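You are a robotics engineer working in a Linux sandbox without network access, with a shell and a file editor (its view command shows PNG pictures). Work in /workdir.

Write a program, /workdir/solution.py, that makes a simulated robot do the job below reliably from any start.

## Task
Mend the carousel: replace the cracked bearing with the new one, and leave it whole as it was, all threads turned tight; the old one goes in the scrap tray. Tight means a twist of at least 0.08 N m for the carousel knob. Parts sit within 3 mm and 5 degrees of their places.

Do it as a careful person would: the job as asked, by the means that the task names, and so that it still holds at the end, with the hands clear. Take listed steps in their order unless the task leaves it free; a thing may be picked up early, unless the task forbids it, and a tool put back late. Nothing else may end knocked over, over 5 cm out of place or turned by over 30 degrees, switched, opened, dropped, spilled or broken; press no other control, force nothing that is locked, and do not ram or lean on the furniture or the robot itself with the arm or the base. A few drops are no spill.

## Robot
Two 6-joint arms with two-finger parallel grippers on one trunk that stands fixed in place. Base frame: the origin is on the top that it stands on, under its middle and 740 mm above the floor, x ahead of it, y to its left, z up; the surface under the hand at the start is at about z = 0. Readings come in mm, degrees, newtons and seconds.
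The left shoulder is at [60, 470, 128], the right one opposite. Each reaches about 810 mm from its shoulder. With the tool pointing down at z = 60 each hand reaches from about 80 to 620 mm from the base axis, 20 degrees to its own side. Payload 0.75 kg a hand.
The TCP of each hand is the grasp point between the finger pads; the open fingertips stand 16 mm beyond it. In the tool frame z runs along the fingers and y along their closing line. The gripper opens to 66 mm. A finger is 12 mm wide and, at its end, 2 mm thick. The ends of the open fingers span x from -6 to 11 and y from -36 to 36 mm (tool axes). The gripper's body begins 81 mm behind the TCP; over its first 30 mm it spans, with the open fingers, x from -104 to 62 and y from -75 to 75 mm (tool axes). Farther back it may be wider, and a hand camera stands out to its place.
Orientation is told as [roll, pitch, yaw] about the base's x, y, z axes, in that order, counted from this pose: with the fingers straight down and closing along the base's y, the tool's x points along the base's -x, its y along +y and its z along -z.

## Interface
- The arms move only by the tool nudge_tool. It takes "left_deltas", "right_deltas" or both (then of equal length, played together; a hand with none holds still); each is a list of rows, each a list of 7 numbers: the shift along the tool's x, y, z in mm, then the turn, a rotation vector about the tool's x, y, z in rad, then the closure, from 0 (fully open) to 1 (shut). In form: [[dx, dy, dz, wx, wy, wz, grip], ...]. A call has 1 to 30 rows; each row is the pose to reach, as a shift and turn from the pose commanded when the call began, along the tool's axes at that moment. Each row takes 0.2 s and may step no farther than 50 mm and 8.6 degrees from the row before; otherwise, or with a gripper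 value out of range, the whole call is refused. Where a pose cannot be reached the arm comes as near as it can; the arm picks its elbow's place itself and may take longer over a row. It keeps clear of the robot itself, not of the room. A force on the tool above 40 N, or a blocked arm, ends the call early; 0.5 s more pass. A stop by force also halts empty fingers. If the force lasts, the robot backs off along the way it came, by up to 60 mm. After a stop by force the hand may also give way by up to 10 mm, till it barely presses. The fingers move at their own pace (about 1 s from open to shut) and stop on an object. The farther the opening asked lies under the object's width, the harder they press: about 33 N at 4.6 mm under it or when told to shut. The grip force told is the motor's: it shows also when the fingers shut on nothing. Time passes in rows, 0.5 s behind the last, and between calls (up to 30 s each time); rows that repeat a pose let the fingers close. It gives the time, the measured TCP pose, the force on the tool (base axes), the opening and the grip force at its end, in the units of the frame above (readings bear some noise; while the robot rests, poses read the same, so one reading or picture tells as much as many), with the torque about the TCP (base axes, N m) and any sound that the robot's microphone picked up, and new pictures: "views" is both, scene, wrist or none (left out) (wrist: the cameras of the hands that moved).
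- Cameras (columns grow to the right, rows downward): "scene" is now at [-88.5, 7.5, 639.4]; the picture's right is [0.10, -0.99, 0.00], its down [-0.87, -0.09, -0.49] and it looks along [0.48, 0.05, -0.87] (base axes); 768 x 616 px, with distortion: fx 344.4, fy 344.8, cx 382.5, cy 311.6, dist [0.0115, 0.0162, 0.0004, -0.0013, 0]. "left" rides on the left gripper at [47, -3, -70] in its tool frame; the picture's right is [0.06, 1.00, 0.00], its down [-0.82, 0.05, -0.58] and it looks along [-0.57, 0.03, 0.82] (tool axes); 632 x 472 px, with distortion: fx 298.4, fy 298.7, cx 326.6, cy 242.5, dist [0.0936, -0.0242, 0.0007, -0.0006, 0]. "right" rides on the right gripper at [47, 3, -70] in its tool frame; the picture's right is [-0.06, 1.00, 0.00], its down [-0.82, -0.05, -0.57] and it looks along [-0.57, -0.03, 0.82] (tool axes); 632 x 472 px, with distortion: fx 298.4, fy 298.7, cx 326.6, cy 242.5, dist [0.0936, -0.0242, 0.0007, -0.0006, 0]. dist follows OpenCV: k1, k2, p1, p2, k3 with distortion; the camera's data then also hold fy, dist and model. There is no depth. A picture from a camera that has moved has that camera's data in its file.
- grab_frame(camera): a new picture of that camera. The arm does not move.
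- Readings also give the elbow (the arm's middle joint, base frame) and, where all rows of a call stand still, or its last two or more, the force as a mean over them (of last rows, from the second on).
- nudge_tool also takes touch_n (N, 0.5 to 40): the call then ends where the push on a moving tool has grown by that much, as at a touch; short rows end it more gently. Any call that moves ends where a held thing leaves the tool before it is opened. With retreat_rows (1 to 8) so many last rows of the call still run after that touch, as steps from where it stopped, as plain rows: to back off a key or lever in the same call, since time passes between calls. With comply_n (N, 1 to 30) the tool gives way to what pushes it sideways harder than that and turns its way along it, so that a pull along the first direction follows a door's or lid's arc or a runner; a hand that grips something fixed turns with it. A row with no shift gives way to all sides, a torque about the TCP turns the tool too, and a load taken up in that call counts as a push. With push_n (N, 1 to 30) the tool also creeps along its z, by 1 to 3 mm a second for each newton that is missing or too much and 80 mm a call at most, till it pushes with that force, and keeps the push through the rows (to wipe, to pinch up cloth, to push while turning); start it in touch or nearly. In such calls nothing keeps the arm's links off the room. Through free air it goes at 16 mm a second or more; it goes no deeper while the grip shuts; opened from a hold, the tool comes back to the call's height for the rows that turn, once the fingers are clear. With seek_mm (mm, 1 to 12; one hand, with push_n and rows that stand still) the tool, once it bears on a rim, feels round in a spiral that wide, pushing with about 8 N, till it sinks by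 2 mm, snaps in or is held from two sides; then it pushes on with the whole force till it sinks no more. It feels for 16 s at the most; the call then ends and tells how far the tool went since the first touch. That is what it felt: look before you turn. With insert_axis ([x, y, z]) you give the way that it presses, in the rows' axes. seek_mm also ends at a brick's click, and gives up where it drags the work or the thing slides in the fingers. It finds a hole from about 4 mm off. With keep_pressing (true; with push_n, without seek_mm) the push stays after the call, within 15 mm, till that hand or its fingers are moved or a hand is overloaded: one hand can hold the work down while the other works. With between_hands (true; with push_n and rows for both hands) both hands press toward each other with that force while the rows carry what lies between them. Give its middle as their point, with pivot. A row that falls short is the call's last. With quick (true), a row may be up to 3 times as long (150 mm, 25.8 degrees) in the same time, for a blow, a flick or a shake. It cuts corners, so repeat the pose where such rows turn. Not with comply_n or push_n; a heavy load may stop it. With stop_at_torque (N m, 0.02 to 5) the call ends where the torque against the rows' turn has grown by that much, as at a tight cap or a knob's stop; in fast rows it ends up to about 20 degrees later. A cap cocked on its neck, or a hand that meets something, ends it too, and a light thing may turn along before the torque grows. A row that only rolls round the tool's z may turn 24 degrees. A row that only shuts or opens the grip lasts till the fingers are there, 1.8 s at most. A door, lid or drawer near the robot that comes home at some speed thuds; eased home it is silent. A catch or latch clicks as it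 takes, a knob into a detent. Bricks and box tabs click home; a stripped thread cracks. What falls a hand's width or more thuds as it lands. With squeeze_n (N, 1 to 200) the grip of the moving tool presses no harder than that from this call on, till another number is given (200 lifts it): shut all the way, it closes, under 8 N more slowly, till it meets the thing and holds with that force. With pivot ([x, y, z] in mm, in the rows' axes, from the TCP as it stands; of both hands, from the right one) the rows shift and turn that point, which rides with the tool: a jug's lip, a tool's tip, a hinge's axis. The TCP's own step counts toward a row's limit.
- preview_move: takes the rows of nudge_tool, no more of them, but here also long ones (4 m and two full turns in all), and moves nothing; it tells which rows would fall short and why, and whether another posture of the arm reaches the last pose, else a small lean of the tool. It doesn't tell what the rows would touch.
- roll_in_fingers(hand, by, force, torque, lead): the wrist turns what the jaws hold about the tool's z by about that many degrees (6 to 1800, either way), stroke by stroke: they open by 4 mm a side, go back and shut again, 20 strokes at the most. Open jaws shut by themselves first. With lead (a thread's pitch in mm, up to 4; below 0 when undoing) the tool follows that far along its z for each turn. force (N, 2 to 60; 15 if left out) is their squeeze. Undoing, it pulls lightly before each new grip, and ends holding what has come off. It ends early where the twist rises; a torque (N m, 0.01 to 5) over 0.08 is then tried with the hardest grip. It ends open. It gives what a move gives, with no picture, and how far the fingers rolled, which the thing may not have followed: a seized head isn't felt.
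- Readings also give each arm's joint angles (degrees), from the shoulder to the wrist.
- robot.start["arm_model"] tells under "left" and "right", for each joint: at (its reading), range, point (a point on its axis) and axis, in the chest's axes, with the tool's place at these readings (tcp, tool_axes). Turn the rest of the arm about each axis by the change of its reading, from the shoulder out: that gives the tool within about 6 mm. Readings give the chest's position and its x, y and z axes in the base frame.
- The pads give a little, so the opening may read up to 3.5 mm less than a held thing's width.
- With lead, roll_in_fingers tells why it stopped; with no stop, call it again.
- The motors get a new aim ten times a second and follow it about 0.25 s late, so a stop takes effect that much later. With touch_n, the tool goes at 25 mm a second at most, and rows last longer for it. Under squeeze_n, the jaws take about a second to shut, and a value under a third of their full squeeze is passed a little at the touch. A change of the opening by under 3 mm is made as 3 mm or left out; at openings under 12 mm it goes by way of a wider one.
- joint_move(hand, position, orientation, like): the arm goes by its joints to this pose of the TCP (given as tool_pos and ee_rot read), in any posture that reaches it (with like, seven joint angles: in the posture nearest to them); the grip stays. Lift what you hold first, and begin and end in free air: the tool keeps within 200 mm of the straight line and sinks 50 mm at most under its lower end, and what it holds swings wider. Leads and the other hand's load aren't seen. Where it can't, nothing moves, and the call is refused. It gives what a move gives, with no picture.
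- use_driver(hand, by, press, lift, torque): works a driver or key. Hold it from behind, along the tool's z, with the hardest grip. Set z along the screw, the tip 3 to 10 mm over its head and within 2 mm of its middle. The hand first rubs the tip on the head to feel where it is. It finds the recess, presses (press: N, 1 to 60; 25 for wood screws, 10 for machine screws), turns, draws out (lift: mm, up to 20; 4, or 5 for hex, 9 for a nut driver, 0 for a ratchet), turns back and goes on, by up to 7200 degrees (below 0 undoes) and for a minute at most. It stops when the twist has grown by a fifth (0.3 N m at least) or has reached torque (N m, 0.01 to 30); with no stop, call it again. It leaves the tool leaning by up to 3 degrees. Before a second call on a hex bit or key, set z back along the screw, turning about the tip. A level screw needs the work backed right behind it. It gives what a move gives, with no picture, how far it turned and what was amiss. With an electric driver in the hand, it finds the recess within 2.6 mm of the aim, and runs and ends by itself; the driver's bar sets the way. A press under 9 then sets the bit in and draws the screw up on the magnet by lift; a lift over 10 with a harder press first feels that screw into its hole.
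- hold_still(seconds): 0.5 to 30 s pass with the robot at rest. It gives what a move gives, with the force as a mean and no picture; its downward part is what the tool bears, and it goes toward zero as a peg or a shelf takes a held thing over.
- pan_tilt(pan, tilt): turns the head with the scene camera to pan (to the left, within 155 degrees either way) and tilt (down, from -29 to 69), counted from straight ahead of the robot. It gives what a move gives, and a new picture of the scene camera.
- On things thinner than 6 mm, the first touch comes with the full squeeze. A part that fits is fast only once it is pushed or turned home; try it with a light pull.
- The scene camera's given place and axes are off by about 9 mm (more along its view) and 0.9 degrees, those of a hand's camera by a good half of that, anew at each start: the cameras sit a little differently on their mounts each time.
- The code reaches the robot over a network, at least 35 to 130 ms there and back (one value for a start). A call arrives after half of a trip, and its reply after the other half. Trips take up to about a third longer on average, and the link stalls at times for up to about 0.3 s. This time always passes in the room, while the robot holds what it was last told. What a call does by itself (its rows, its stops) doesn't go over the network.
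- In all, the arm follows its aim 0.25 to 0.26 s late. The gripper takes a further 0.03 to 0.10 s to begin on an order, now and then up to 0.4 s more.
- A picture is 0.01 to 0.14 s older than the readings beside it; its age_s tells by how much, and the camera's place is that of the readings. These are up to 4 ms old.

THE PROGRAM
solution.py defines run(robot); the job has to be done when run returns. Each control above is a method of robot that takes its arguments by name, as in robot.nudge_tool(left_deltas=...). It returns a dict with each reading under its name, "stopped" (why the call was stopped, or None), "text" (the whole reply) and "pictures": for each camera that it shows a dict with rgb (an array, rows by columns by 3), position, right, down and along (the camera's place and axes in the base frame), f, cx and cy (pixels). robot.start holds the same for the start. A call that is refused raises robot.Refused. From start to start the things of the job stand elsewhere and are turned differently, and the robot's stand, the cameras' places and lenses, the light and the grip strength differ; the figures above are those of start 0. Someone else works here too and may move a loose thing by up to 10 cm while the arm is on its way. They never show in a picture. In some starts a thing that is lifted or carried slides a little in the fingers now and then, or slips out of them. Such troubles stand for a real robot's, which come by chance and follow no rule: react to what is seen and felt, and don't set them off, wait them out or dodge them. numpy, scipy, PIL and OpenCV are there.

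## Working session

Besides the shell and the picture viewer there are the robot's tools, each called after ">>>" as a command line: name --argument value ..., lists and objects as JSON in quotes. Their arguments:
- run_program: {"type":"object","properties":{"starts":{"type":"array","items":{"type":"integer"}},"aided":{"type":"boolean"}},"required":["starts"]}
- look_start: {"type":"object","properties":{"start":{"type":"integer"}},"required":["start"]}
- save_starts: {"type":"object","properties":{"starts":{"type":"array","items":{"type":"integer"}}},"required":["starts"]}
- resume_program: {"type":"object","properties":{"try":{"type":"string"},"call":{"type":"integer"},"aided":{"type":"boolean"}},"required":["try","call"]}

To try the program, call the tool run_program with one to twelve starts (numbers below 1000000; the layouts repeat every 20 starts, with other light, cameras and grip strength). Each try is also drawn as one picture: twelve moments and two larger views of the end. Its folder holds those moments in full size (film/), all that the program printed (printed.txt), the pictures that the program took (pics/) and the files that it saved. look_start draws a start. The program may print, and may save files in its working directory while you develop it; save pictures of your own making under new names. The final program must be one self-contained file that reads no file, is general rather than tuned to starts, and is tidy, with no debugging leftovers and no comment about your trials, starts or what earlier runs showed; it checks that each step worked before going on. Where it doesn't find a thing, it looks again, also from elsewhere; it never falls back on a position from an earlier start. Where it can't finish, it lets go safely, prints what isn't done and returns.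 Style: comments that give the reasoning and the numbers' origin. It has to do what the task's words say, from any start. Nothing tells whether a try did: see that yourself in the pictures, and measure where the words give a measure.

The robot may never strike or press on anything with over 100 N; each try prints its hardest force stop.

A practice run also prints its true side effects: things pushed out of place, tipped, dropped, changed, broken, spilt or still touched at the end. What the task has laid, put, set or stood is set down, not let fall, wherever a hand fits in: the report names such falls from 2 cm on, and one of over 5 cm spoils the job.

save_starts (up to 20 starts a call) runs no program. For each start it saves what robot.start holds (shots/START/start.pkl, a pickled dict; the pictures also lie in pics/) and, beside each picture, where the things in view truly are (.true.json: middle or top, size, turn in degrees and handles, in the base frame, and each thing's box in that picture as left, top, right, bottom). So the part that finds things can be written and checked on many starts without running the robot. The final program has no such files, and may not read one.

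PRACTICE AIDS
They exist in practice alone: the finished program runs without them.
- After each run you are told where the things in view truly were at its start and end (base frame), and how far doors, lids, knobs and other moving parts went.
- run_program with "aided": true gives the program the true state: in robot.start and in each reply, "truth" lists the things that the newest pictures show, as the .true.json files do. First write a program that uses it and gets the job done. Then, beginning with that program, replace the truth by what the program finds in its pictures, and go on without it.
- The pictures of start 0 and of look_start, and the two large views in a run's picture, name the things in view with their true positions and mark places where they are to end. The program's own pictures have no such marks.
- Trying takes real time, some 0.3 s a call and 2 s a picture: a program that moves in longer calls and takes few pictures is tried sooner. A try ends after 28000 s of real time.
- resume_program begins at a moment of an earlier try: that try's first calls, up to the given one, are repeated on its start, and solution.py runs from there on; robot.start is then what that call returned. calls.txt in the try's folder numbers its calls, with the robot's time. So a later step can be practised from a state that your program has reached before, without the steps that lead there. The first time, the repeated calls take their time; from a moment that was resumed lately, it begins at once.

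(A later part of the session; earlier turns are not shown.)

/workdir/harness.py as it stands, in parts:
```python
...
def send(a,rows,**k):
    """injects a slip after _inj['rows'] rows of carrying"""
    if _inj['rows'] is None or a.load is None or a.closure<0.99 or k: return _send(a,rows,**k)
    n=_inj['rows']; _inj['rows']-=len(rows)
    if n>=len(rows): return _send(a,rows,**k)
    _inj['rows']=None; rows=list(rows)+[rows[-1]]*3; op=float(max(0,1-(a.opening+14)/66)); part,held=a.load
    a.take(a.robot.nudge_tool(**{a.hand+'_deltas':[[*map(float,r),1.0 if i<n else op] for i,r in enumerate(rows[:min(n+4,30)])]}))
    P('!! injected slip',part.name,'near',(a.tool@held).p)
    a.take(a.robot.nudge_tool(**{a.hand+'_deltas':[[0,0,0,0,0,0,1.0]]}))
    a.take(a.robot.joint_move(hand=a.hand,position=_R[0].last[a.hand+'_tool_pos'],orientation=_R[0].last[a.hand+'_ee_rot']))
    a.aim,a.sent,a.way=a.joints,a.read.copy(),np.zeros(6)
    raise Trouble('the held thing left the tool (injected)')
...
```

>>> run_program --starts '[21,22,23,24,25,26,27,28,29,30]' --aided true

```text
start 21: the program ran to its end; ended at 508 s after 301 calls; force stops 0; side effects: none; picture: runs/027_start21/film.png
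truly, at the start (base frame, mm): new bearing middle [290.0, -34.0, 8.0], turned 26.0 degrees; ring dish middle [300.0, 100.0, 63.0], turned -90.0 degrees; earring disc middle [300.0, 100.0, 124.0], turned -90.0 degrees; walnut collar middle [300.0, 100.0, 142.0], turned -90.0 degrees; carousel knob middle [300.0, 100.0, 162.0], turned -90.0 degrees; scrap top [306.0, -177.0, 4.0], turned -72.0 degrees; marble carousel base middle [300.0, 100.0, 79.0], turned -90.0 degrees; scrap tray middle [306.0, -177.0, 15.0], turned -72.0 degrees; leaflet middle [536.0, 149.0, 133.0], turned -94.0 degrees
truly, at the end (base frame, mm): new bearing middle [290.0, -34.0, 8.0], turned 26.0 degrees; ring dish middle [238.0, 281.0, 15.0], turned -80.0 degrees; spacer sleeve middle [386.0, 56.0, 8.0], turned 77.0 degrees; earring disc middle [144.0, 27.0, 12.0], turned -112.0 degrees; walnut collar middle [163.0, -1.0, 10.0], turned -146.0 degrees; carousel knob middle [355.0, 357.0, 13.0], turned 87.0 degrees; cracked bearing middle [300.0, 100.0, 40.0], turned -90.0 degrees; scrap top [306.0, -177.0, 4.0], turned -72.0 degrees; marble carousel base middle [300.0, 100.0, 79.0], turned -90.0 degrees; leaflet middle [536.0, 149.0, 133.0], turned -94.0 degrees; scrap tray middle [306.0, -177.0, 15.0], turned -72.0 degrees; ball of yarn middle [640.0, -460.0, 39.0], turned -78.0 degrees

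start 22: the program ran to its end; ended at 28 s after 16 calls; force stops 0; side effects: none; picture: runs/027_start22/film.png
truly, at the start (base frame, mm): new bearing middle [338.0, 22.0, 8.0], turned -17.0 degrees; ring dish middle [250.0, 150.0, 63.0], turned -90.0 degrees; earring disc middle [250.0, 150.0, 124.0], turned -90.0 degrees; walnut collar middle [250.0, 150.0, 142.0], turned -90.0 degrees; carousel knob middle [250.0, 150.0, 162.0], turned -90.0 degrees; scrap top [196.0, -132.0, 4.0], turned 135.0 degrees; leaflet middle [526.0, 248.0, 133.0], turned -92.0 degrees; marble carousel base middle [250.0, 150.0, 79.0], turned -90.0 degrees; ball of yarn middle [590.0, -410.0, 39.0], turned -78.0 degrees
truly, at the end (base frame, mm): new bearing middle [338.0, 22.0, 8.0], turned -17.0 degrees; ring dish middle [250.0, 150.0, 63.0], turned -90.0 degrees; earring disc middle [250.0, 150.0, 124.0], turned -90.0 degrees; walnut collar middle [250.0, 150.0, 142.0], turned -90.0 degrees; carousel knob middle [250.0, 150.0, 162.0], turned -90.0 degrees; scrap top [196.0, -132.0, 4.0], turned 135.0 degrees; marble carousel base middle [250.0, 150.0, 79.0], turned -90.0 degrees; scrap tray middle [196.0, -132.0, 15.0], turned 135.0 degrees; leaflet middle [526.0, 248.0, 133.0], turned -92.0 degrees

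start 23: the program ran to its end; ended at 596 s after 353 calls; force stops 0; side effects: none; picture: runs/027_start23/film.png
truly, at the start (base frame, mm): new bearing middle [273.0, -37.0, 8.0], turned 97.0 degrees; ring dish middle [300.0, 100.0, 63.0], turned -90.0 degrees; earring disc middle [300.0, 100.0, 124.0], turned -90.0 degrees; walnut collar middle [300.0, 100.0, 142.0], turned -90.0 degrees; carousel knob middle [300.0, 100.0, 162.0], turned -90.0 degrees; scrap top [446.0, -117.0, 4.0], turned -103.0 degrees; marble carousel base middle [300.0, 100.0, 79.0], turned -90.0 degrees; scrap tray middle [446.0, -117.0, 15.0], turned -103.0 degrees; leaflet middle [558.0, 201.0, 133.0], turned -83.0 degrees
truly, at the end (base frame, mm): new bearing middle [273.0, -37.0, 8.0], turned 97.0 degrees; ring dish middle [300.0, 100.0, 63.0], turned -90.0 degrees; spacer sleeve middle [153.0, -4.0, 17.0], turned -102.0 degrees; earring disc middle [292.0, 520.0, 12.0], turned -26.0 degrees; walnut collar middle [290.0, 384.0, 6.0], turned -107.0 degrees; carousel knob middle [370.0, 37.0, 14.0], turned 154.0 degrees; scrap top [446.0, -117.0, 4.0], turned -103.0 degrees; marble carousel base middle [299.0, 100.0, 79.0], turned -90.0 degrees; leaflet middle [559.0, 202.0, 133.0], turned -82.0 degrees; scrap tray middle [446.0, -117.0, 15.0], turned -103.0 degrees; ball of yarn middle [640.0, -460.0, 39.0], turned -78.0 degrees

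start 24: the program ran to its end; ended at 502 s after 289 calls; force stops 0; side effects: ec dish is still touched; picture: runs/027_start24/film.png
truly, at the start (base frame, mm): new bearing middle [95.0, -120.0, 8.0], turned 8.0 degrees; ring dish middle [200.0, 50.0, 63.0], turned -90.0 degrees; earring disc middle [200.0, 50.0, 124.0], turned -90.0 degrees; walnut collar middle [200.0, 50.0, 142.0], turned -90.0 degrees; carousel knob middle [200.0, 50.0, 162.0], turned -90.0 degrees; scrap top [247.0, -132.0, 4.0], turned -15.0 degrees; leaflet middle [448.0, 47.0, 133.0], turned -92.0 degrees; scrap tray middle [247.0, -132.0, 15.0], turned -15.0 degrees; marble carousel base middle [200.0, 50.0, 79.0], turned -90.0 degrees
truly, at the end (base frame, mm): new bearing middle [95.0, -120.0, 8.0], turned 8.0 degrees; ring dish middle [253.0, 523.0, 26.0], turned 0.0 degrees; spacer sleeve middle [303.0, 302.0, 17.0], turned -64.0 degrees; earring disc middle [20.0, 222.0, 12.0], turned -115.0 degrees; walnut collar middle [272.0, 150.0, 6.0], turned -76.0 degrees; carousel knob middle [334.0, 137.0, 13.0], turned -168.0 degrees; cracked bearing middle [201.0, 53.0, 40.0], turned -87.0 degrees; scrap top [247.0, -132.0, 4.0], turned -15.0 degrees; thread spool middle [540.0, 590.0, 22.0], turned -90.0 degrees; thread spool middle [540.0, 650.0, 22.0], turned -90.0 degrees; ball of yarn middle [540.0, -510.0, 39.0], turned -78.0 degrees

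start 25: the program ran to its end; ended at 374 s after 216 calls; force stops 0; side effects: none; picture: runs/027_start25/film.png
truly, at the start (base frame, mm): new bearing middle [230.0, -18.0, 8.0], turned -137.0 degrees; ring dish middle [250.0, 100.0, 63.0], turned -90.0 degrees; earring disc middle [250.0, 100.0, 124.0], turned -90.0 degrees; walnut collar middle [250.0, 100.0, 142.0], turned -90.0 degrees; carousel knob middle [250.0, 100.0, 162.0], turned -90.0 degrees; scrap top [344.0, -162.0, 4.0], turned -106.0 degrees; scrap tray middle [344.0, -162.0, 15.0], turned -106.0 degrees; leaflet middle [502.0, 211.0, 133.0], turned -99.0 degrees; marble carousel base middle [250.0, 100.0, 79.0], turned -90.0 degrees
truly, at the end (base frame, mm): new bearing middle [230.0, -18.0, 8.0], turned -137.0 degrees; ring dish middle [246.0, 109.0, 63.0], turned -93.0 degrees; earring disc middle [245.0, 110.0, 124.0], turned -93.0 degrees; walnut collar middle [336.0, 426.0, 6.0], turned -43.0 degrees; carousel knob middle [62.0, 130.0, 14.0], turned 91.0 degrees; scrap top [344.0, -162.0, 4.0], turned -106.0 degrees; marble carousel base middle [246.0, 109.0, 79.0], turned -93.0 degrees; leaflet middle [502.0, 211.0, 133.0], turned -99.0 degrees; ball of yarn middle [590.0, -460.0, 39.0], turned -78.0 degrees; scrap tray middle [344.0, -162.0, 15.0], turned -106.0 degrees

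start 26: the program ran to its end; ended at 525 s after 296 calls; force stops 0; side effects: none; picture: runs/027_start26/film.png
truly, at the start (base frame, mm): new bearing middle [288.0, -287.0, 8.0], turned 45.0 degrees; ring dish middle [250.0, 0.0, 63.0], turned -90.0 degrees; earring disc middle [250.0, 0.0, 124.0], turned -90.0 degrees; walnut collar middle [250.0, 0.0, 142.0], turned -90.0 degrees; carousel knob middle [250.0, 0.0, 162.0], turned -90.0 degrees; scrap top [260.0, -161.0, 4.0], turned 9.0 degrees; marble carousel base middle [250.0, 0.0, 79.0], turned -90.0 degrees; scrap tray middle [260.0, -161.0, 15.0], turned 9.0 degrees; leaflet middle [564.0, 55.0, 133.0], turned -89.0 degrees
truly, at the end (base frame, mm): new bearing middle [288.0, -287.0, 8.0], turned 45.0 degrees; ring dish middle [284.0, -624.0, 15.0], turned 161.0 degrees; spacer sleeve middle [94.0, -108.0, 8.0], turned -55.0 degrees; earring disc middle [435.0, -206.0, 19.0], turned -125.0 degrees; walnut collar middle [472.0, -250.0, 6.0], turned -128.0 degrees; carousel knob middle [340.0, -107.0, 13.0], turned 87.0 degrees; cracked bearing middle [249.0, -2.0, 40.0], turned -90.0 degrees; scrap top [260.0, -161.0, 4.0], turned 9.0 degrees; ball of yarn middle [590.0, -560.0, 39.0], turned -78.0 degrees; thread spool middle [590.0, 540.0, 22.0], turned -90.0 degrees; thread spool middle [590.0, 600.0, 22.0], turned -90.0 degrees

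start 27: the program ran to its end; ended at 504 s after 291 calls; force stops 0; side effects: ec wheel was dropped, not set down; ec dish was dropped, not set down; ec knob was dropped, not set down; picture: runs/027_start27/film.png
truly, at the start (base frame, mm): new bearing middle [220.0, -125.0, 8.0], turned -8.0 degrees; ring dish middle [300.0, 150.0, 63.0], turned -90.0 degrees; earring disc middle [300.0, 150.0, 124.0], turned -90.0 degrees; walnut collar middle [300.0, 150.0, 142.0], turned -90.0 degrees; carousel knob middle [300.0, 150.0, 162.0], turned -90.0 degrees; scrap top [330.0, -55.0, 4.0], turned -68.0 degrees; marble carousel base middle [300.0, 150.0, 79.0], turned -90.0 degrees; scrap tray middle [330.0, -55.0, 15.0], turned -68.0 degrees; leaflet middle [606.0, 103.0, 133.0], turned -89.0 degrees
truly, at the end (base frame, mm): new bearing middle [220.0, -125.0, 8.0], turned -8.0 degrees; ring dish middle [300.0, 151.0, 63.0], turned -90.0 degrees; spacer sleeve middle [408.0, 470.0, 8.0], turned 23.0 degrees; earring disc middle [263.0, 323.0, 12.0], turned -71.0 degrees; walnut collar middle [385.0, 409.0, 6.0], turned -50.0 degrees; carousel knob middle [347.0, 228.0, 13.0], turned 170.0 degrees; scrap top [330.0, -55.0, 4.0], turned -68.0 degrees; marble carousel base middle [300.0, 150.0, 79.0], turned -90.0 degrees; scrap tray middle [330.0, -55.0, 15.0], turned -68.0 degrees; leaflet middle [606.0, 103.0, 133.0], turned -89.0 degrees; ball of yarn middle [640.0, -410.0, 39.0], turned -78.0 degrees

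start 28: the program ran to its end; ended at 430 s after 247 calls; force stops 0; side effects: none; picture: runs/027_start28/film.png
truly, at the start (base frame, mm): new bearing middle [88.0, -200.0, 8.0], turned -148.0 degrees; ring dish middle [250.0, 50.0, 63.0], turned -90.0 degrees; earring disc middle [250.0, 50.0, 124.0], turned -90.0 degrees; walnut collar middle [250.0, 50.0, 142.0], turned -90.0 degrees; carousel knob middle [250.0, 50.0, 162.0], turned -90.0 degrees; scrap top [314.0, -151.0, 4.0], turned 98.0 degrees; marble carousel base middle [250.0, 50.0, 79.0], turned -90.0 degrees; scrap tray middle [314.0, -151.0, 15.0], turned 98.0 degrees; leaflet middle [518.0, 57.0, 133.0], turned -80.0 degrees
truly, at the end (base frame, mm): new bearing middle [88.0, -200.0, 8.0], turned -148.0 degrees; ring dish middle [254.0, 59.0, 63.0], turned -85.0 degrees; earring disc middle [254.0, 59.0, 124.0], turned -84.0 degrees; walnut collar middle [281.0, 366.0, 6.0], turned -38.0 degrees; carousel knob middle [311.0, 493.0, 13.0], turned 4.0 degrees; scrap top [314.0, -151.0, 4.0], turned 98.0 degrees; marble carousel base middle [254.0, 59.0, 79.0], turned -85.0 degrees; leaflet middle [518.0, 57.0, 133.0], turned -80.0 degrees; scrap tray middle [314.0, -151.0, 15.0], turned 98.0 degrees; ball of yarn middle [590.0, -510.0, 39.0], turned -78.0 degrees
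the left camera does not show the fingertips well

start 29: the program ran to its end; ended at 357 s after 191 calls; force stops 0; side effects: ec collar on the floor; picture: runs/027_start29/film.png
truly, at the start (base frame, mm): new bearing middle [276.0, -57.0, 8.0], turned -76.0 degrees; ring dish middle [300.0, 100.0, 63.0], turned -90.0 degrees; earring disc middle [300.0, 100.0, 124.0], turned -90.0 degrees; walnut collar middle [300.0, 100.0, 142.0], turned -90.0 degrees; carousel knob middle [300.0, 100.0, 162.0], turned -90.0 degrees; scrap top [129.0, -38.0, 4.0], turned 77.0 degrees; leaflet middle [495.0, 191.0, 133.0], turned -88.0 degrees; marble carousel base middle [300.0, 100.0, 79.0], turned -90.0 degrees; scrap tray middle [129.0, -38.0, 15.0], turned 77.0 degrees
truly, at the end (base frame, mm): new bearing middle [276.0, -57.0, 8.0], turned -76.0 degrees; ring dish middle [300.0, 100.0, 63.0], turned -90.0 degrees; earring disc middle [300.0, 100.0, 124.0], turned -90.0 degrees; walnut collar middle [-349.0, 47.0, -734.0], turned -9.0 degrees; scrap top [129.0, -38.0, 4.0], turned 77.0 degrees; scrap tray middle [129.0, -38.0, 15.0], turned 77.0 degrees; marble carousel base middle [300.0, 100.0, 79.0], turned -90.0 degrees; ball of yarn middle [640.0, -460.0, 39.0], turned -78.0 degrees

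start 30: the program ran to its end; ended at 417 s after 239 calls; force stops 0; side effects: none; picture: runs/027_start30/film.png
truly, at the start (base frame, mm): new bearing middle [167.0, -172.0, 8.0], turned 136.0 degrees; ring dish middle [250.0, 50.0, 63.0], turned -90.0 degrees; earring disc middle [250.0, 50.0, 124.0], turned -90.0 degrees; walnut collar middle [250.0, 50.0, 142.0], turned -90.0 degrees; carousel knob middle [250.0, 50.0, 162.0], turned -90.0 degrees; scrap top [262.0, -114.0, 4.0], turned -99.0 degrees; leaflet middle [471.0, 104.0, 133.0], turned -96.0 degrees; scrap tray middle [262.0, -114.0, 15.0], turned -99.0 degrees; marble carousel base middle [250.0, 50.0, 79.0], turned -90.0 degrees
truly, at the end (base frame, mm): new bearing middle [167.0, -172.0, 8.0], turned 136.0 degrees; ring dish middle [249.0, 52.0, 63.0], turned -90.0 degrees; earring disc middle [249.0, 52.0, 124.0], turned -91.0 degrees; walnut collar middle [281.0, 383.0, 6.0], turned -44.0 degrees; carousel knob middle [276.0, 192.0, 13.0], turned 170.0 degrees; scrap top [262.0, -114.0, 4.0], turned -99.0 degrees; marble carousel base middle [249.0, 52.0, 79.0], turned -90.0 degrees; leaflet middle [471.0, 104.0, 133.0], turned -96.0 degrees; scrap tray middle [262.0, -114.0, 15.0], turned -99.0 degrees; ball of yarn middle [590.0, -510.0, 39.0], turned -78.0 degrees
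```

```bash
cd /workdir; for d in runs/027*; do echo $d; grep -E "DROP|injected slip|Error|Trouble|not seen" $d/dev.txt | grep -v "injected)" | sed 's/!! injected slip/  slip/; s/!! DROP//' | cut -c1-110; done; tail -12 runs/027_start22/dev.txt | cut -c1-200
```

```text
runs/027_start21
149   slip carousel knob near [333.03 394.28 194.35]
158  carousel knob row 27 at [355. 357.  13.] tilt 64 from axis 263 seen 158
177   slip walnut collar near [307.24  96.64 192.6 ]
186  walnut collar row 0 at [327.  80. 122.] tilt 180 from axis 34 seen 186
209   slip earring disc near [ 89.18 188.21   9.12]
235  earring disc row 24 at [144.  27.  12.] tilt 0 from axis 172 seen 235
254   slip spacer sleeve near [305.83  97.83 181.51]
263  spacer sleeve row 0 at [311.  97. 165.] tilt 44 from axis 11 seen 263
283   slip ring dish near [239.01 277.29  51.12]
296  ring dish row 14 at [238. 281.  15.] tilt 0 from axis 191 seen 296
runs/027_start22
    raise Trouble(f"the {arm.hand} camera does not show the carousel")
<run_path>.Trouble: the right camera does not show the carousel
runs/027_start23
165   slip carousel knob near [296.89 104.92 198.47]
175  carousel knob row 1 at [370.  37.  14.] tilt 90 from axis 94 seen 175
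195   slip walnut collar near [318.41 420.44 197.18]
204  walnut collar row 15 at [290. 384.   6.] tilt 180 from axis 284 seen 204
228   slip earring disc near [300.64 290.13   4.46]
254  earring disc row 24 at [292. 520.  12.] tilt 0 from axis 420 seen 254
276   slip spacer sleeve near [292.22 101.8  184.19]
285  spacer sleeve row 1 at [299. 100.  95.] tilt 0 from axis 1 seen 285
336   slip ring dish near [292.62 102.59 183.56]
345  ring dish row 0 at [300. 100.  63.] tilt 0 from axis 1 seen 345
    raise Trouble(f"the {thing.name} is not where it was")
<run_path>.Trouble: the carousel is not where it was
runs/027_start24
140   slip carousel knob near [247.13 108.21 191.64]
150  carousel knob row 8 at [334. 137.  13.] tilt 180 from axis 157 seen 150
170   slip walnut collar near [291.19 259.02 198.02]
179  walnut collar row 8 at [272. 150.   6.] tilt 0 from axis 120 seen 179
202   slip earring disc near [ 18.03 220.03  25.8 ]
215  earring disc row 20 at [ 20. 222.  12.] tilt 0 from axis 248 seen 215
238   slip spacer sleeve near [299.64 298.08  25.53]
251  spacer sleeve row 22 at [303. 302.  17.] tilt 0 from axis 269 seen 251
278   slip ring dish near [200.23 239.6    0.6 ]
runs/027_start25
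131   slip carousel knob near [ 95.1  151.02 195.06]
140  carousel knob row 19 at [ 62. 130.  14.] tilt 90 from axis 185 seen 140
163   slip walnut collar near [300.62 429.69   7.93]
176  walnut collar row 29 at [336. 426.   6.] tilt 0 from axis 330 seen 176
199   slip earring disc near [234.65 107.89 189.23]
208  earring disc row 1 at [245. 110. 124.] tilt 0 from axis 1 seen 208
    raise Trouble(f"the {thing.name} is not where it was")
<run_path>.Trouble: the carousel is not where it was
runs/027_start26
139   slip carousel knob near [288.35 -26.13 190.07]
149  carousel knob row 4 at [ 340. -107.   13.] tilt 62 from axis 139 seen 149
169   slip walnut collar near [ 457.22 -269.04  199.85]
178  walnut collar row 15 at [ 462. -227.    6.] tilt 0 from axis 310 seen 178
196   slip earring disc near [ 468.58 -306.12  192.89]
205  earring disc row 13 at [ 435. -206.   19.] tilt 7 from axis 276 seen 205
229   slip spacer sleeve near [129.79 -90.5   24.42]
242  spacer sleeve row 16 at [  94. -108.    8.] tilt 90 from axis 188 seen 242
265   slip ring dish near [  80.2  -198.67    7.97]
291  ring dish row 24 at [ 284. -624.   15.] tilt 0 from axis 623 seen 291
runs/027_start27
142   slip carousel knob near [300.75 152.19 192.86]
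152  carousel knob row 1 at [347. 228.  13.] tilt 180 from axis 91 seen 152
174   slip walnut collar near [380.3  409.64  24.89]
187  walnut collar row 23 at [385. 409.   6.] tilt 0 from axis 273 seen 187
210   slip earring disc near [271.06 329.9   79.07]
223  earring disc row 13 at [263. 323.  12.] tilt 0 from axis 177 seen 223
243   slip spacer sleeve near [458.45 427.35 182.44]
252  spacer sleeve row 11 at [408. 470.   8.] tilt 90 from axis 338 seen 252
274   slip ring dish near [215.34 143.98 182.81]
283  ring dish row 2 at [300. 151.  63.] tilt 0 from axis 1 seen 283
    raise Trouble(f"the {thing.name} is not where it was")
<run_path>.Trouble: the carousel is not where it was
runs/027_start28
140   slip carousel knob near [323.02 274.2  196.03]
149  carousel knob row 29 at [311. 493.  13.] tilt 180 from axis 438 seen 149
172   slip walnut collar near [259.76  59.95 195.31]
181  walnut collar row 2 at [255.  59. 142.] tilt 0 from axis 1 seen 181
230   slip earring disc near [258.63  62.51 186.34]
239  earring disc row 0 at [254.  59. 124.] tilt 0 from axis 0 seen 239
    raise Trouble(f"the {thing.name} is not where it was")
<run_path>.Trouble: the carousel is not where it was
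runs/027_start29
146   slip carousel knob near [336.16 305.57 198.66]
155  carousel knob row 20 at [204. 521.  13.] tilt 62 from axis 432 seen 155
176   slip walnut collar near [  9.17 220.57  79.64]
189  walnut collar row 20 at [-349.   47. -734.] tilt 180 from axis 651 seen 189
runs/027_start30
151   slip carousel knob near [325.33 258.11 197.73]
160  carousel knob row 25 at [276. 192.  13.] tilt 180 from axis 143 seen 160
186   slip walnut collar near [280.84 369.66  23.94]
199  walnut collar row 25 at [281. 383.   6.] tilt 0 from axis 333 seen 199
222   slip earring disc near [254.02  52.98 189.64]
231  earring disc row 0 at [249.  52. 124.] tilt 0 from axis 0 seen 231
    raise Trouble(f"the {thing.name} is not where it was")
<run_path>.Trouble: the carousel is not where it was
0 == clear_hands t=0
6 == locate carousel t=4
7   find carousel (0.86, array([237.49, 171.74,   0.9 ]), array([ 0.01, -0.  ,  1.  ])) [([250.0, 150.0, 79.0], -90.0, 0, 7)]
8   cal head q=0.82 [242.55 170.8    0.  ] cost 0.4 [-0.01  0.77  2.31  0.01  0.   -0.  ] [([250.0, 150.0, 79.0], -90.0, 0, 8)]
16 Traceback (most recent call last):
  File "solution.py", line 1464, in run
    j=Job(r); j.clear_hands(); j.calibrate(); j.take_stock(); a=j.arms_for(j.carousel)[0]
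                               ~~~~~~~~~~~^^
  File "solution.py", line 968, in calibrate
    raise Trouble(f"the {arm.hand} camera does not show the carousel")
<run_path>.Trouble: the right camera does not show the carousel
```

```bash
cd /workdir && ls -la final exp t | head -100 && wc -l final/*.py harness.py && cat build.sh
```

```text
exp:
total 84
drwxr-xr-x  2 agent agent 4096 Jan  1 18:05 .
drwxr-xr-x 15 agent agent 4096 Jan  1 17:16 ..
-rw-r--r--  1 agent agent 1476 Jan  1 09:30 e1.py
-rw-r--r--  1 agent agent  964 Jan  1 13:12 e10.py
-rw-r--r--  1 agent agent 1520 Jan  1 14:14 e11.py
-rw-r--r--  1 agent agent 1486 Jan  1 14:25 e12.py
-rw-r--r--  1 agent agent  268 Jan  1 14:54 e13.py
-rw-r--r--  1 agent agent 1134 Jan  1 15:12 e14.py
-rw-r--r--  1 agent agent  894 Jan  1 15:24 e15.py
-rw-r--r--  1 agent agent  480 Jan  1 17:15 e16.py
-rw-r--r--  1 agent agent 1374 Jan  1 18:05 e17.py
-rw-r--r--  1 agent agent 1435 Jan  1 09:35 e2.py
-rw-r--r--  1 agent agent 1035 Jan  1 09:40 e3.py
-rw-r--r--  1 agent agent  870 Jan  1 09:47 e4.py
-rw-r--r--  1 agent agent 2415 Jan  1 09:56 e5.py
-rw-r--r--  1 agent agent 2545 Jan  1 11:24 e6.py
-rw-r--r--  1 agent agent 1319 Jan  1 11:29 e7.py
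-rw-r--r--  1 agent agent 1768 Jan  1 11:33 e8.py
-rw-r--r--  1 agent agent  271 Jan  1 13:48 e9.py
-rw-r--r--  1 agent agent 2847 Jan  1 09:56 lib.py
-rw-r--r--  1 agent agent    1 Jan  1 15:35 none.py

final:
total 84
drwxr-xr-x  2 agent agent  4096 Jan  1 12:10 .
drwxr-xr-x 15 agent agent  4096 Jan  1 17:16 ..
-rw-r--r--  1 agent agent  2532 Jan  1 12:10 a_geometry.py
-rw-r--r--  1 agent agent  7297 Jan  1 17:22 b_shapes.py
-rw-r--r--  1 agent agent 10005 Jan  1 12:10 c_view.py
-rw-r--r--  1 agent agent 17081 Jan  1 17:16 d_arm.py
-rw-r--r--  1 agent agent  3131 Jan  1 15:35 e_table.py
-rw-r--r--  1 agent agent 27339 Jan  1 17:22 f_job.py

t:
total 68
drwxr-xr-x  2 agent agent 4096 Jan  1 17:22 .
drwxr-xr-x 15 agent agent 4096 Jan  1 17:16 ..
-rw-r--r--  1 agent agent  103 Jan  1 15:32 a.py
-rw-r--r--  1 agent agent 1410 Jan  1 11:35 cal.py
-rw-r--r--  1 agent agent 1460 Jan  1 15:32 col.py
-rw-r--r--  1 agent agent  852 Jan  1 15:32 col2.py
-rw-r--r--  1 agent agent  831 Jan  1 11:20 fing.py
-rw-r--r--  1 agent agent 1096 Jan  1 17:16 lib.py
-rw-r--r--  1 agent agent  600 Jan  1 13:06 pics.py
-rw-r--r--  1 agent agent  537 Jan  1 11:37 scenes.py
-rw-r--r--  1 agent agent  875 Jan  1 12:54 show.py
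-rw-r--r--  1 agent agent  691 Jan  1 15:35 spots.py
-rw-r--r--  1 agent agent 1129 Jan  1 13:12 stiff.py
-rw-r--r--  1 agent agent  854 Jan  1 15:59 sum.py
-rw-r--r--  1 agent agent  508 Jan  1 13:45 track.py
-rw-r--r--  1 agent agent  857 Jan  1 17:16 tray.py
-rw-r--r--  1 agent agent 1228 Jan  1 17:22 tray2.py
   88 final/a_geometry.py
  151 final/b_shapes.py
  172 final/c_view.py
  337 final/d_arm.py
   52 final/e_table.py
  528 final/f_job.py
  131 harness.py
 1459 total
#!/bin/bash
# build.sh [extra files...] : final modules (+ harness and extras for development)
cd /workdir; if [ $# -gt 0 ]; then cat final/*.py harness.py "$@" > solution.py; else cat final/*.py > solution.py; fi; python -c "import ast;ast.parse(open('solution.py').read())"
```

```bash
cd /workdir && cat final/a*.py final/b*.py
```

```text
import cv2
import numpy as np
from scipy.ndimage import map_coordinates
from scipy.optimize import least_squares
from scipy.spatial.transform import Rotation

# ---------------------------------------------------------------- geometry

X, Y, UP = np.eye(3)
TOOL_DOWN = np.diag([-1.0, 1.0, -1.0])  # the tool's axes at roll = pitch = yaw = 0


def norm(v):
    return float(np.linalg.norm(v))


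def unit(v):
    return v / np.maximum(np.linalg.norm(v, axis=-1, keepdims=True), 1e-12)


def turn(rotvec):
    return cv2.Rodrigues(np.asarray(rotvec, float))[0]


def turn_onto(a, b):
    """The smallest turn that takes direction a to direction b."""
    w = np.cross(a, b)
    return turn(unit(w) * np.arctan2(norm(w), a @ b))


def angle_between(a, b):
    return float(np.degrees(np.arctan2(norm(np.cross(a, b)), a @ b)))


def level(v):
    return v * [1, 1, 0]


def heading(azimuth):
    return np.array([np.cos(azimuth), np.sin(azimuth), 0.0])


def nearest_rotation(M):
    u, _, vt = np.linalg.svd(np.asarray(M, float))
    return u @ vt


class Pose:
    """A place p and axes R (as columns). A part's pose is its foot, with its axis as the third."""

    def __init__(self, p, R=np.eye(3)):
        self.p, self.R = np.array(p, float), np.array(R, float)
        self.axis = self.R[:, 2]

    def __matmul__(self, other):
        return Pose(self.out_of(other.p), self.R @ other.R)

    def __add__(self, shift):
        return Pose(self.p + shift, self.R)

    def out_of(self, points):
        return self.p + points @ self.R.T

    def into(self, points):
        return (points - self.p) @ self.R

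    def inverse(self):
        return Pose(-self.p @ self.R, self.R.T)

    def raised(self, height):
        return self + height * self.axis

    def moved(self, change):
        return Pose(self.p + change[:3], turn(change[3:]) @ self.R)

    def way_to(self, other):
        """The shift and the turn that lead to the other pose."""
        return np.r_[other.p - self.p, Rotation.from_matrix(other.R @ self.R.T).as_rotvec()]

    def way_to_axis(self, other):
        """The same for a round part, whose turn about its own axis does not matter."""
        return self.way_to(Pose(other.p, turn_onto(self.axis, other.axis) @ self.R))


def spread_of(shift, tilt, axes=np.eye(3)):
    """The covariance of a pose that is off by shift (mm) along and tilt (degrees) about these axes."""
    both = np.kron(np.eye(2), axes)
    return both @ np.diag(np.r_[np.ones(3) * shift, np.ones(3) * np.radians(tilt)] ** 2) @ both.T


# ---------------------------------------------------------------- the things of the job

class Turned:
    """A round part. Its profile is a list of (radius, height) from the foot out, up and in again.

    rims: the profile's corners that show as a line even within the outline. faint: those that never do.
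    """

    def __init__(self, profile, rims=(), faint=()):
        self.profile, self.rims, self.faint = np.array(profile, float), rims, faint
        self.radius, self.height = self.profile.max(0)
        d = unit(np.diff(self.profile, axis=0))
        self.normals = np.c_[d[:, 1], -d[:, 0]]

    def contour(self, eye, spacing):
        """Points on the lines that the part shows to an eye, and the lines' directions there."""
        out, toward = max(np.hypot(eye[0], eye[1]), 1e-6), np.arctan2(eye[1], eye[0])
        found = []

        def faces_eye(k, angles):
            r, h = self.profile[k]
            return self.normals[k] @ [out * np.cos(angles) - r, np.full(len(angles), eye[2] - h)] > 0

        for k, normal in enumerate(self.normals):
            (r0, h0), (r1, h1) = self.profile[k:k + 2]
            before = self.normals[max(k - 1, 0)]
            if k not in self.faint and before[0] * normal[1] - before[1] * normal[0] > 0:
                angles = np.linspace(0, 2 * np.pi, max(16, int(2 * np.pi * r0 / spacing)), endpoint=False)
                below, above = faces_eye(k - 1, angles), faces_eye(k, angles)
                angles = toward + angles[(below | above) if k in self.rims else (below ^ above)]
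                u = np.c_[np.cos(angles), np.sin(angles), 0 * angles]
                found.append(np.c_[r0 * u + h0 * UP, np.cross(UP, u)])
            if normal[0] > 0.3:
                graze = (r0 - normal[1] / normal[0] * (eye[2] - h0)) / out
                for side in (-1, 1) if abs(graze) < 0.97 else ():
                    u = heading(toward + side * np.arccos(graze))
                    found.append(line_points(r0 * u + h0 * UP, r1 * u + h1 * UP, spacing))
        return np.vstack(found)

    def hides(self, eye, points):
        """For each point, whether the part stands between it and the eye."""
        reach = np.linalg.norm(points - eye, axis=1)
        ray = (points - eye) / reach[:, None]
        rise = ray[:, 2] + 1e-9
        a, b, c = (ray[:, :2] ** 2).sum(1), ray[:, :2] @ eye[:2], eye[:2] @ eye[:2]
        hidden = np.zeros(len(points), bool)
        profile = self.profile - [0.05, 0]  # shrunk by a hair, so that the part does not hide its own outline
        for (r0, h0), (r1, h1) in zip(profile, profile[1:]):
            if h0 == h1:
                t = (h0 - eye[2]) / rise
                rr = a * t * t + 2 * b * t + c
                hidden |= (t > 0) & (t < reach - 1.5) & (rr >= min(r0, r1) ** 2) & (rr <= max(r0, r1) ** 2)
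                continue
            slope = (r1 - r0) / (h1 - h0)
            g, m = r0 + slope * (eye[2] - h0), slope * rise
            qa, qb = a - m * m + 1e-12, b - g * m
            root = qb * qb - qa * (c - g * g)
            for side in (-1, 1):
                t = (side * np.sqrt(np.maximum(root, 0)) - qb) / qa
                h = eye[2] + t * rise
                hidden |= (root > 0) & (t > 0) & (t < reach - 1.5) & (h >= min(h0, h1)) & (h <= max(h0, h1))
        return hidden


class Edges:
    """A thing that is known by straight edges: (from, to, the side that it shows to, or zeros for all)."""

    def __init__(self, edges):
        self.edges = np.array(edges, float)
        self.radius = np.linalg.norm(self.edges[:, :2, :2], axis=2).max()
        self.height = self.edges[:, :2, 2].max()

    def contour(self, eye, spacing):
        return np.vstack([line_points(a, b, spacing) for a, b, side in self.edges if side @ (eye - a) >= 0])

    def hides(self, eye, points):
        return np.zeros(len(points), bool)


def line_points(a, b, spacing):
    n = int(norm(b - a) / spacing + 0.5)
    return np.c_[a + np.outer((np.arange(n) + 0.5) / max(n, 1), b - a), np.tile(unit(b - a), (n, 1))]


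def ring(radius, height):
    return Turned([(BORE, 0), (radius, 0), (radius, height), (BORE, height), (BORE, 0)], rims=(2, 3))


def tray_shape(length, width, height, wall, corner):
    """The rim of an open box, without its corners. It is rounded, so only the edge that is farther from the eye shows."""
    edges = []
    for out, far, half in ((X, length, width), (-X, length, width), (Y, width, length), (-Y, width, length)):
        outer, along = out * far / 2 + height * UP, np.cross(UP, out) * (half / 2 - corner)
        edges += [(middle - along, middle + along, side) for middle, side in ((outer, -out), (outer - wall * out, out))]
    return Edges(edges)


def fingertips(opening):
    """The outline of both fingers' ends as the hand's camera sees it, in the tool's frame."""
    corners = np.array([(12.3, 6.2, 0.6), (9.15, 0, 15.6), (-1.35, 0, 15.6), (-4.35, 0, -1.4)]) + Y * opening / 2
    return Edges([(a * [1, side, 1], b * [1, side, 1], 0 * UP) for a, b in zip(corners, corners[1:]) for side in (-1, 1)])


# All sizes in mm, as measured in close pictures of the parts.
BORE = 4.6
BASE = Turned([(0, 0), (74.8, 0), (74.4, 24.3), (73.7, 24.9), (13, 24.9), (13, 32), (4, 32), (4, 147.4), (2.9, 148.4),
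               (2.9, 156.8), (1.8, 158), (0, 158)], rims=(5,), faint=(1, 7, 9))
BEARING = ring(17.9, 16)
DISH = Turned([(BORE, 0), (18, 0), (63, 2.95), (66.05, 12), (62.5, 12), (58, 5), (12.6, 4), (12.6, 30), (BORE, 30), (BORE, 0)],
              rims=(2, 3, 4, 7, 8))
SPACER = ring(8.9, 34)
DISC = Turned([(BORE, 0), (56.5, 0.5), (56.5, 3.6), (13, 3.6), (13, 24), (BORE, 24), (BORE, 0)], rims=(1, 2, 4, 5))
COLLAR = ring(13.9, 12)
KNOB = Turned([(3, 0), (7.95, 0), (7.95, 10.2), (13.4, 11.85), (13.4, 21.9), (9.25, 26), (0, 26)])
TRAY = tray_shape(120, 90, 29, wall=4, corner=9)


class Thing:
    """colour: as Survey tells it. pose: where it stands on the table; None if it is elsewhere or lost."""

    def __init__(self, name, shape, colour):
        self.name, self.shape, self.colour, self.pose = name, shape, np.array(colour), None
        self.side = None  # the bearing of the hand that has set it down

    def stack(self):
        return [(self.shape, 0)]


class Carousel(Thing):
    """parts: what is on its spindle, from the bottom up, each with the height of its foot."""

    def __init__(self, parts, colour):
        super().__init__("carousel", BASE, colour)
        self.parts = {part: part.seat for part in parts}

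    def stack(self):
        return [(BASE, 0)] + [(part.shape, height) for part, height in self.parts.items()]


class Part(Thing):
    """seat: the height of its foot on the carousel. It is gripped grip mm above its foot, where the jaws read
    width mm, with the fingers tilted so far that the spindle's top stays short of the gripper's body."""

    def __init__(self, name, shape, colour, seat, grip, width, tilt, squeeze=22):
        super().__init__(name, shape, colour)
        self.seat, self.width, self.squeeze = seat, width, squeeze
        R = TOOL_DOWN @ turn(np.radians(tilt) * Y)
        # Its pose in the tool: near the fingertips' middle; but a part that is to be rolled lies on the tool's own axis.
        self.held = Pose(np.array([3.9 if tilt else 0, 0, 10]) - grip * R[:, 2], R)
```

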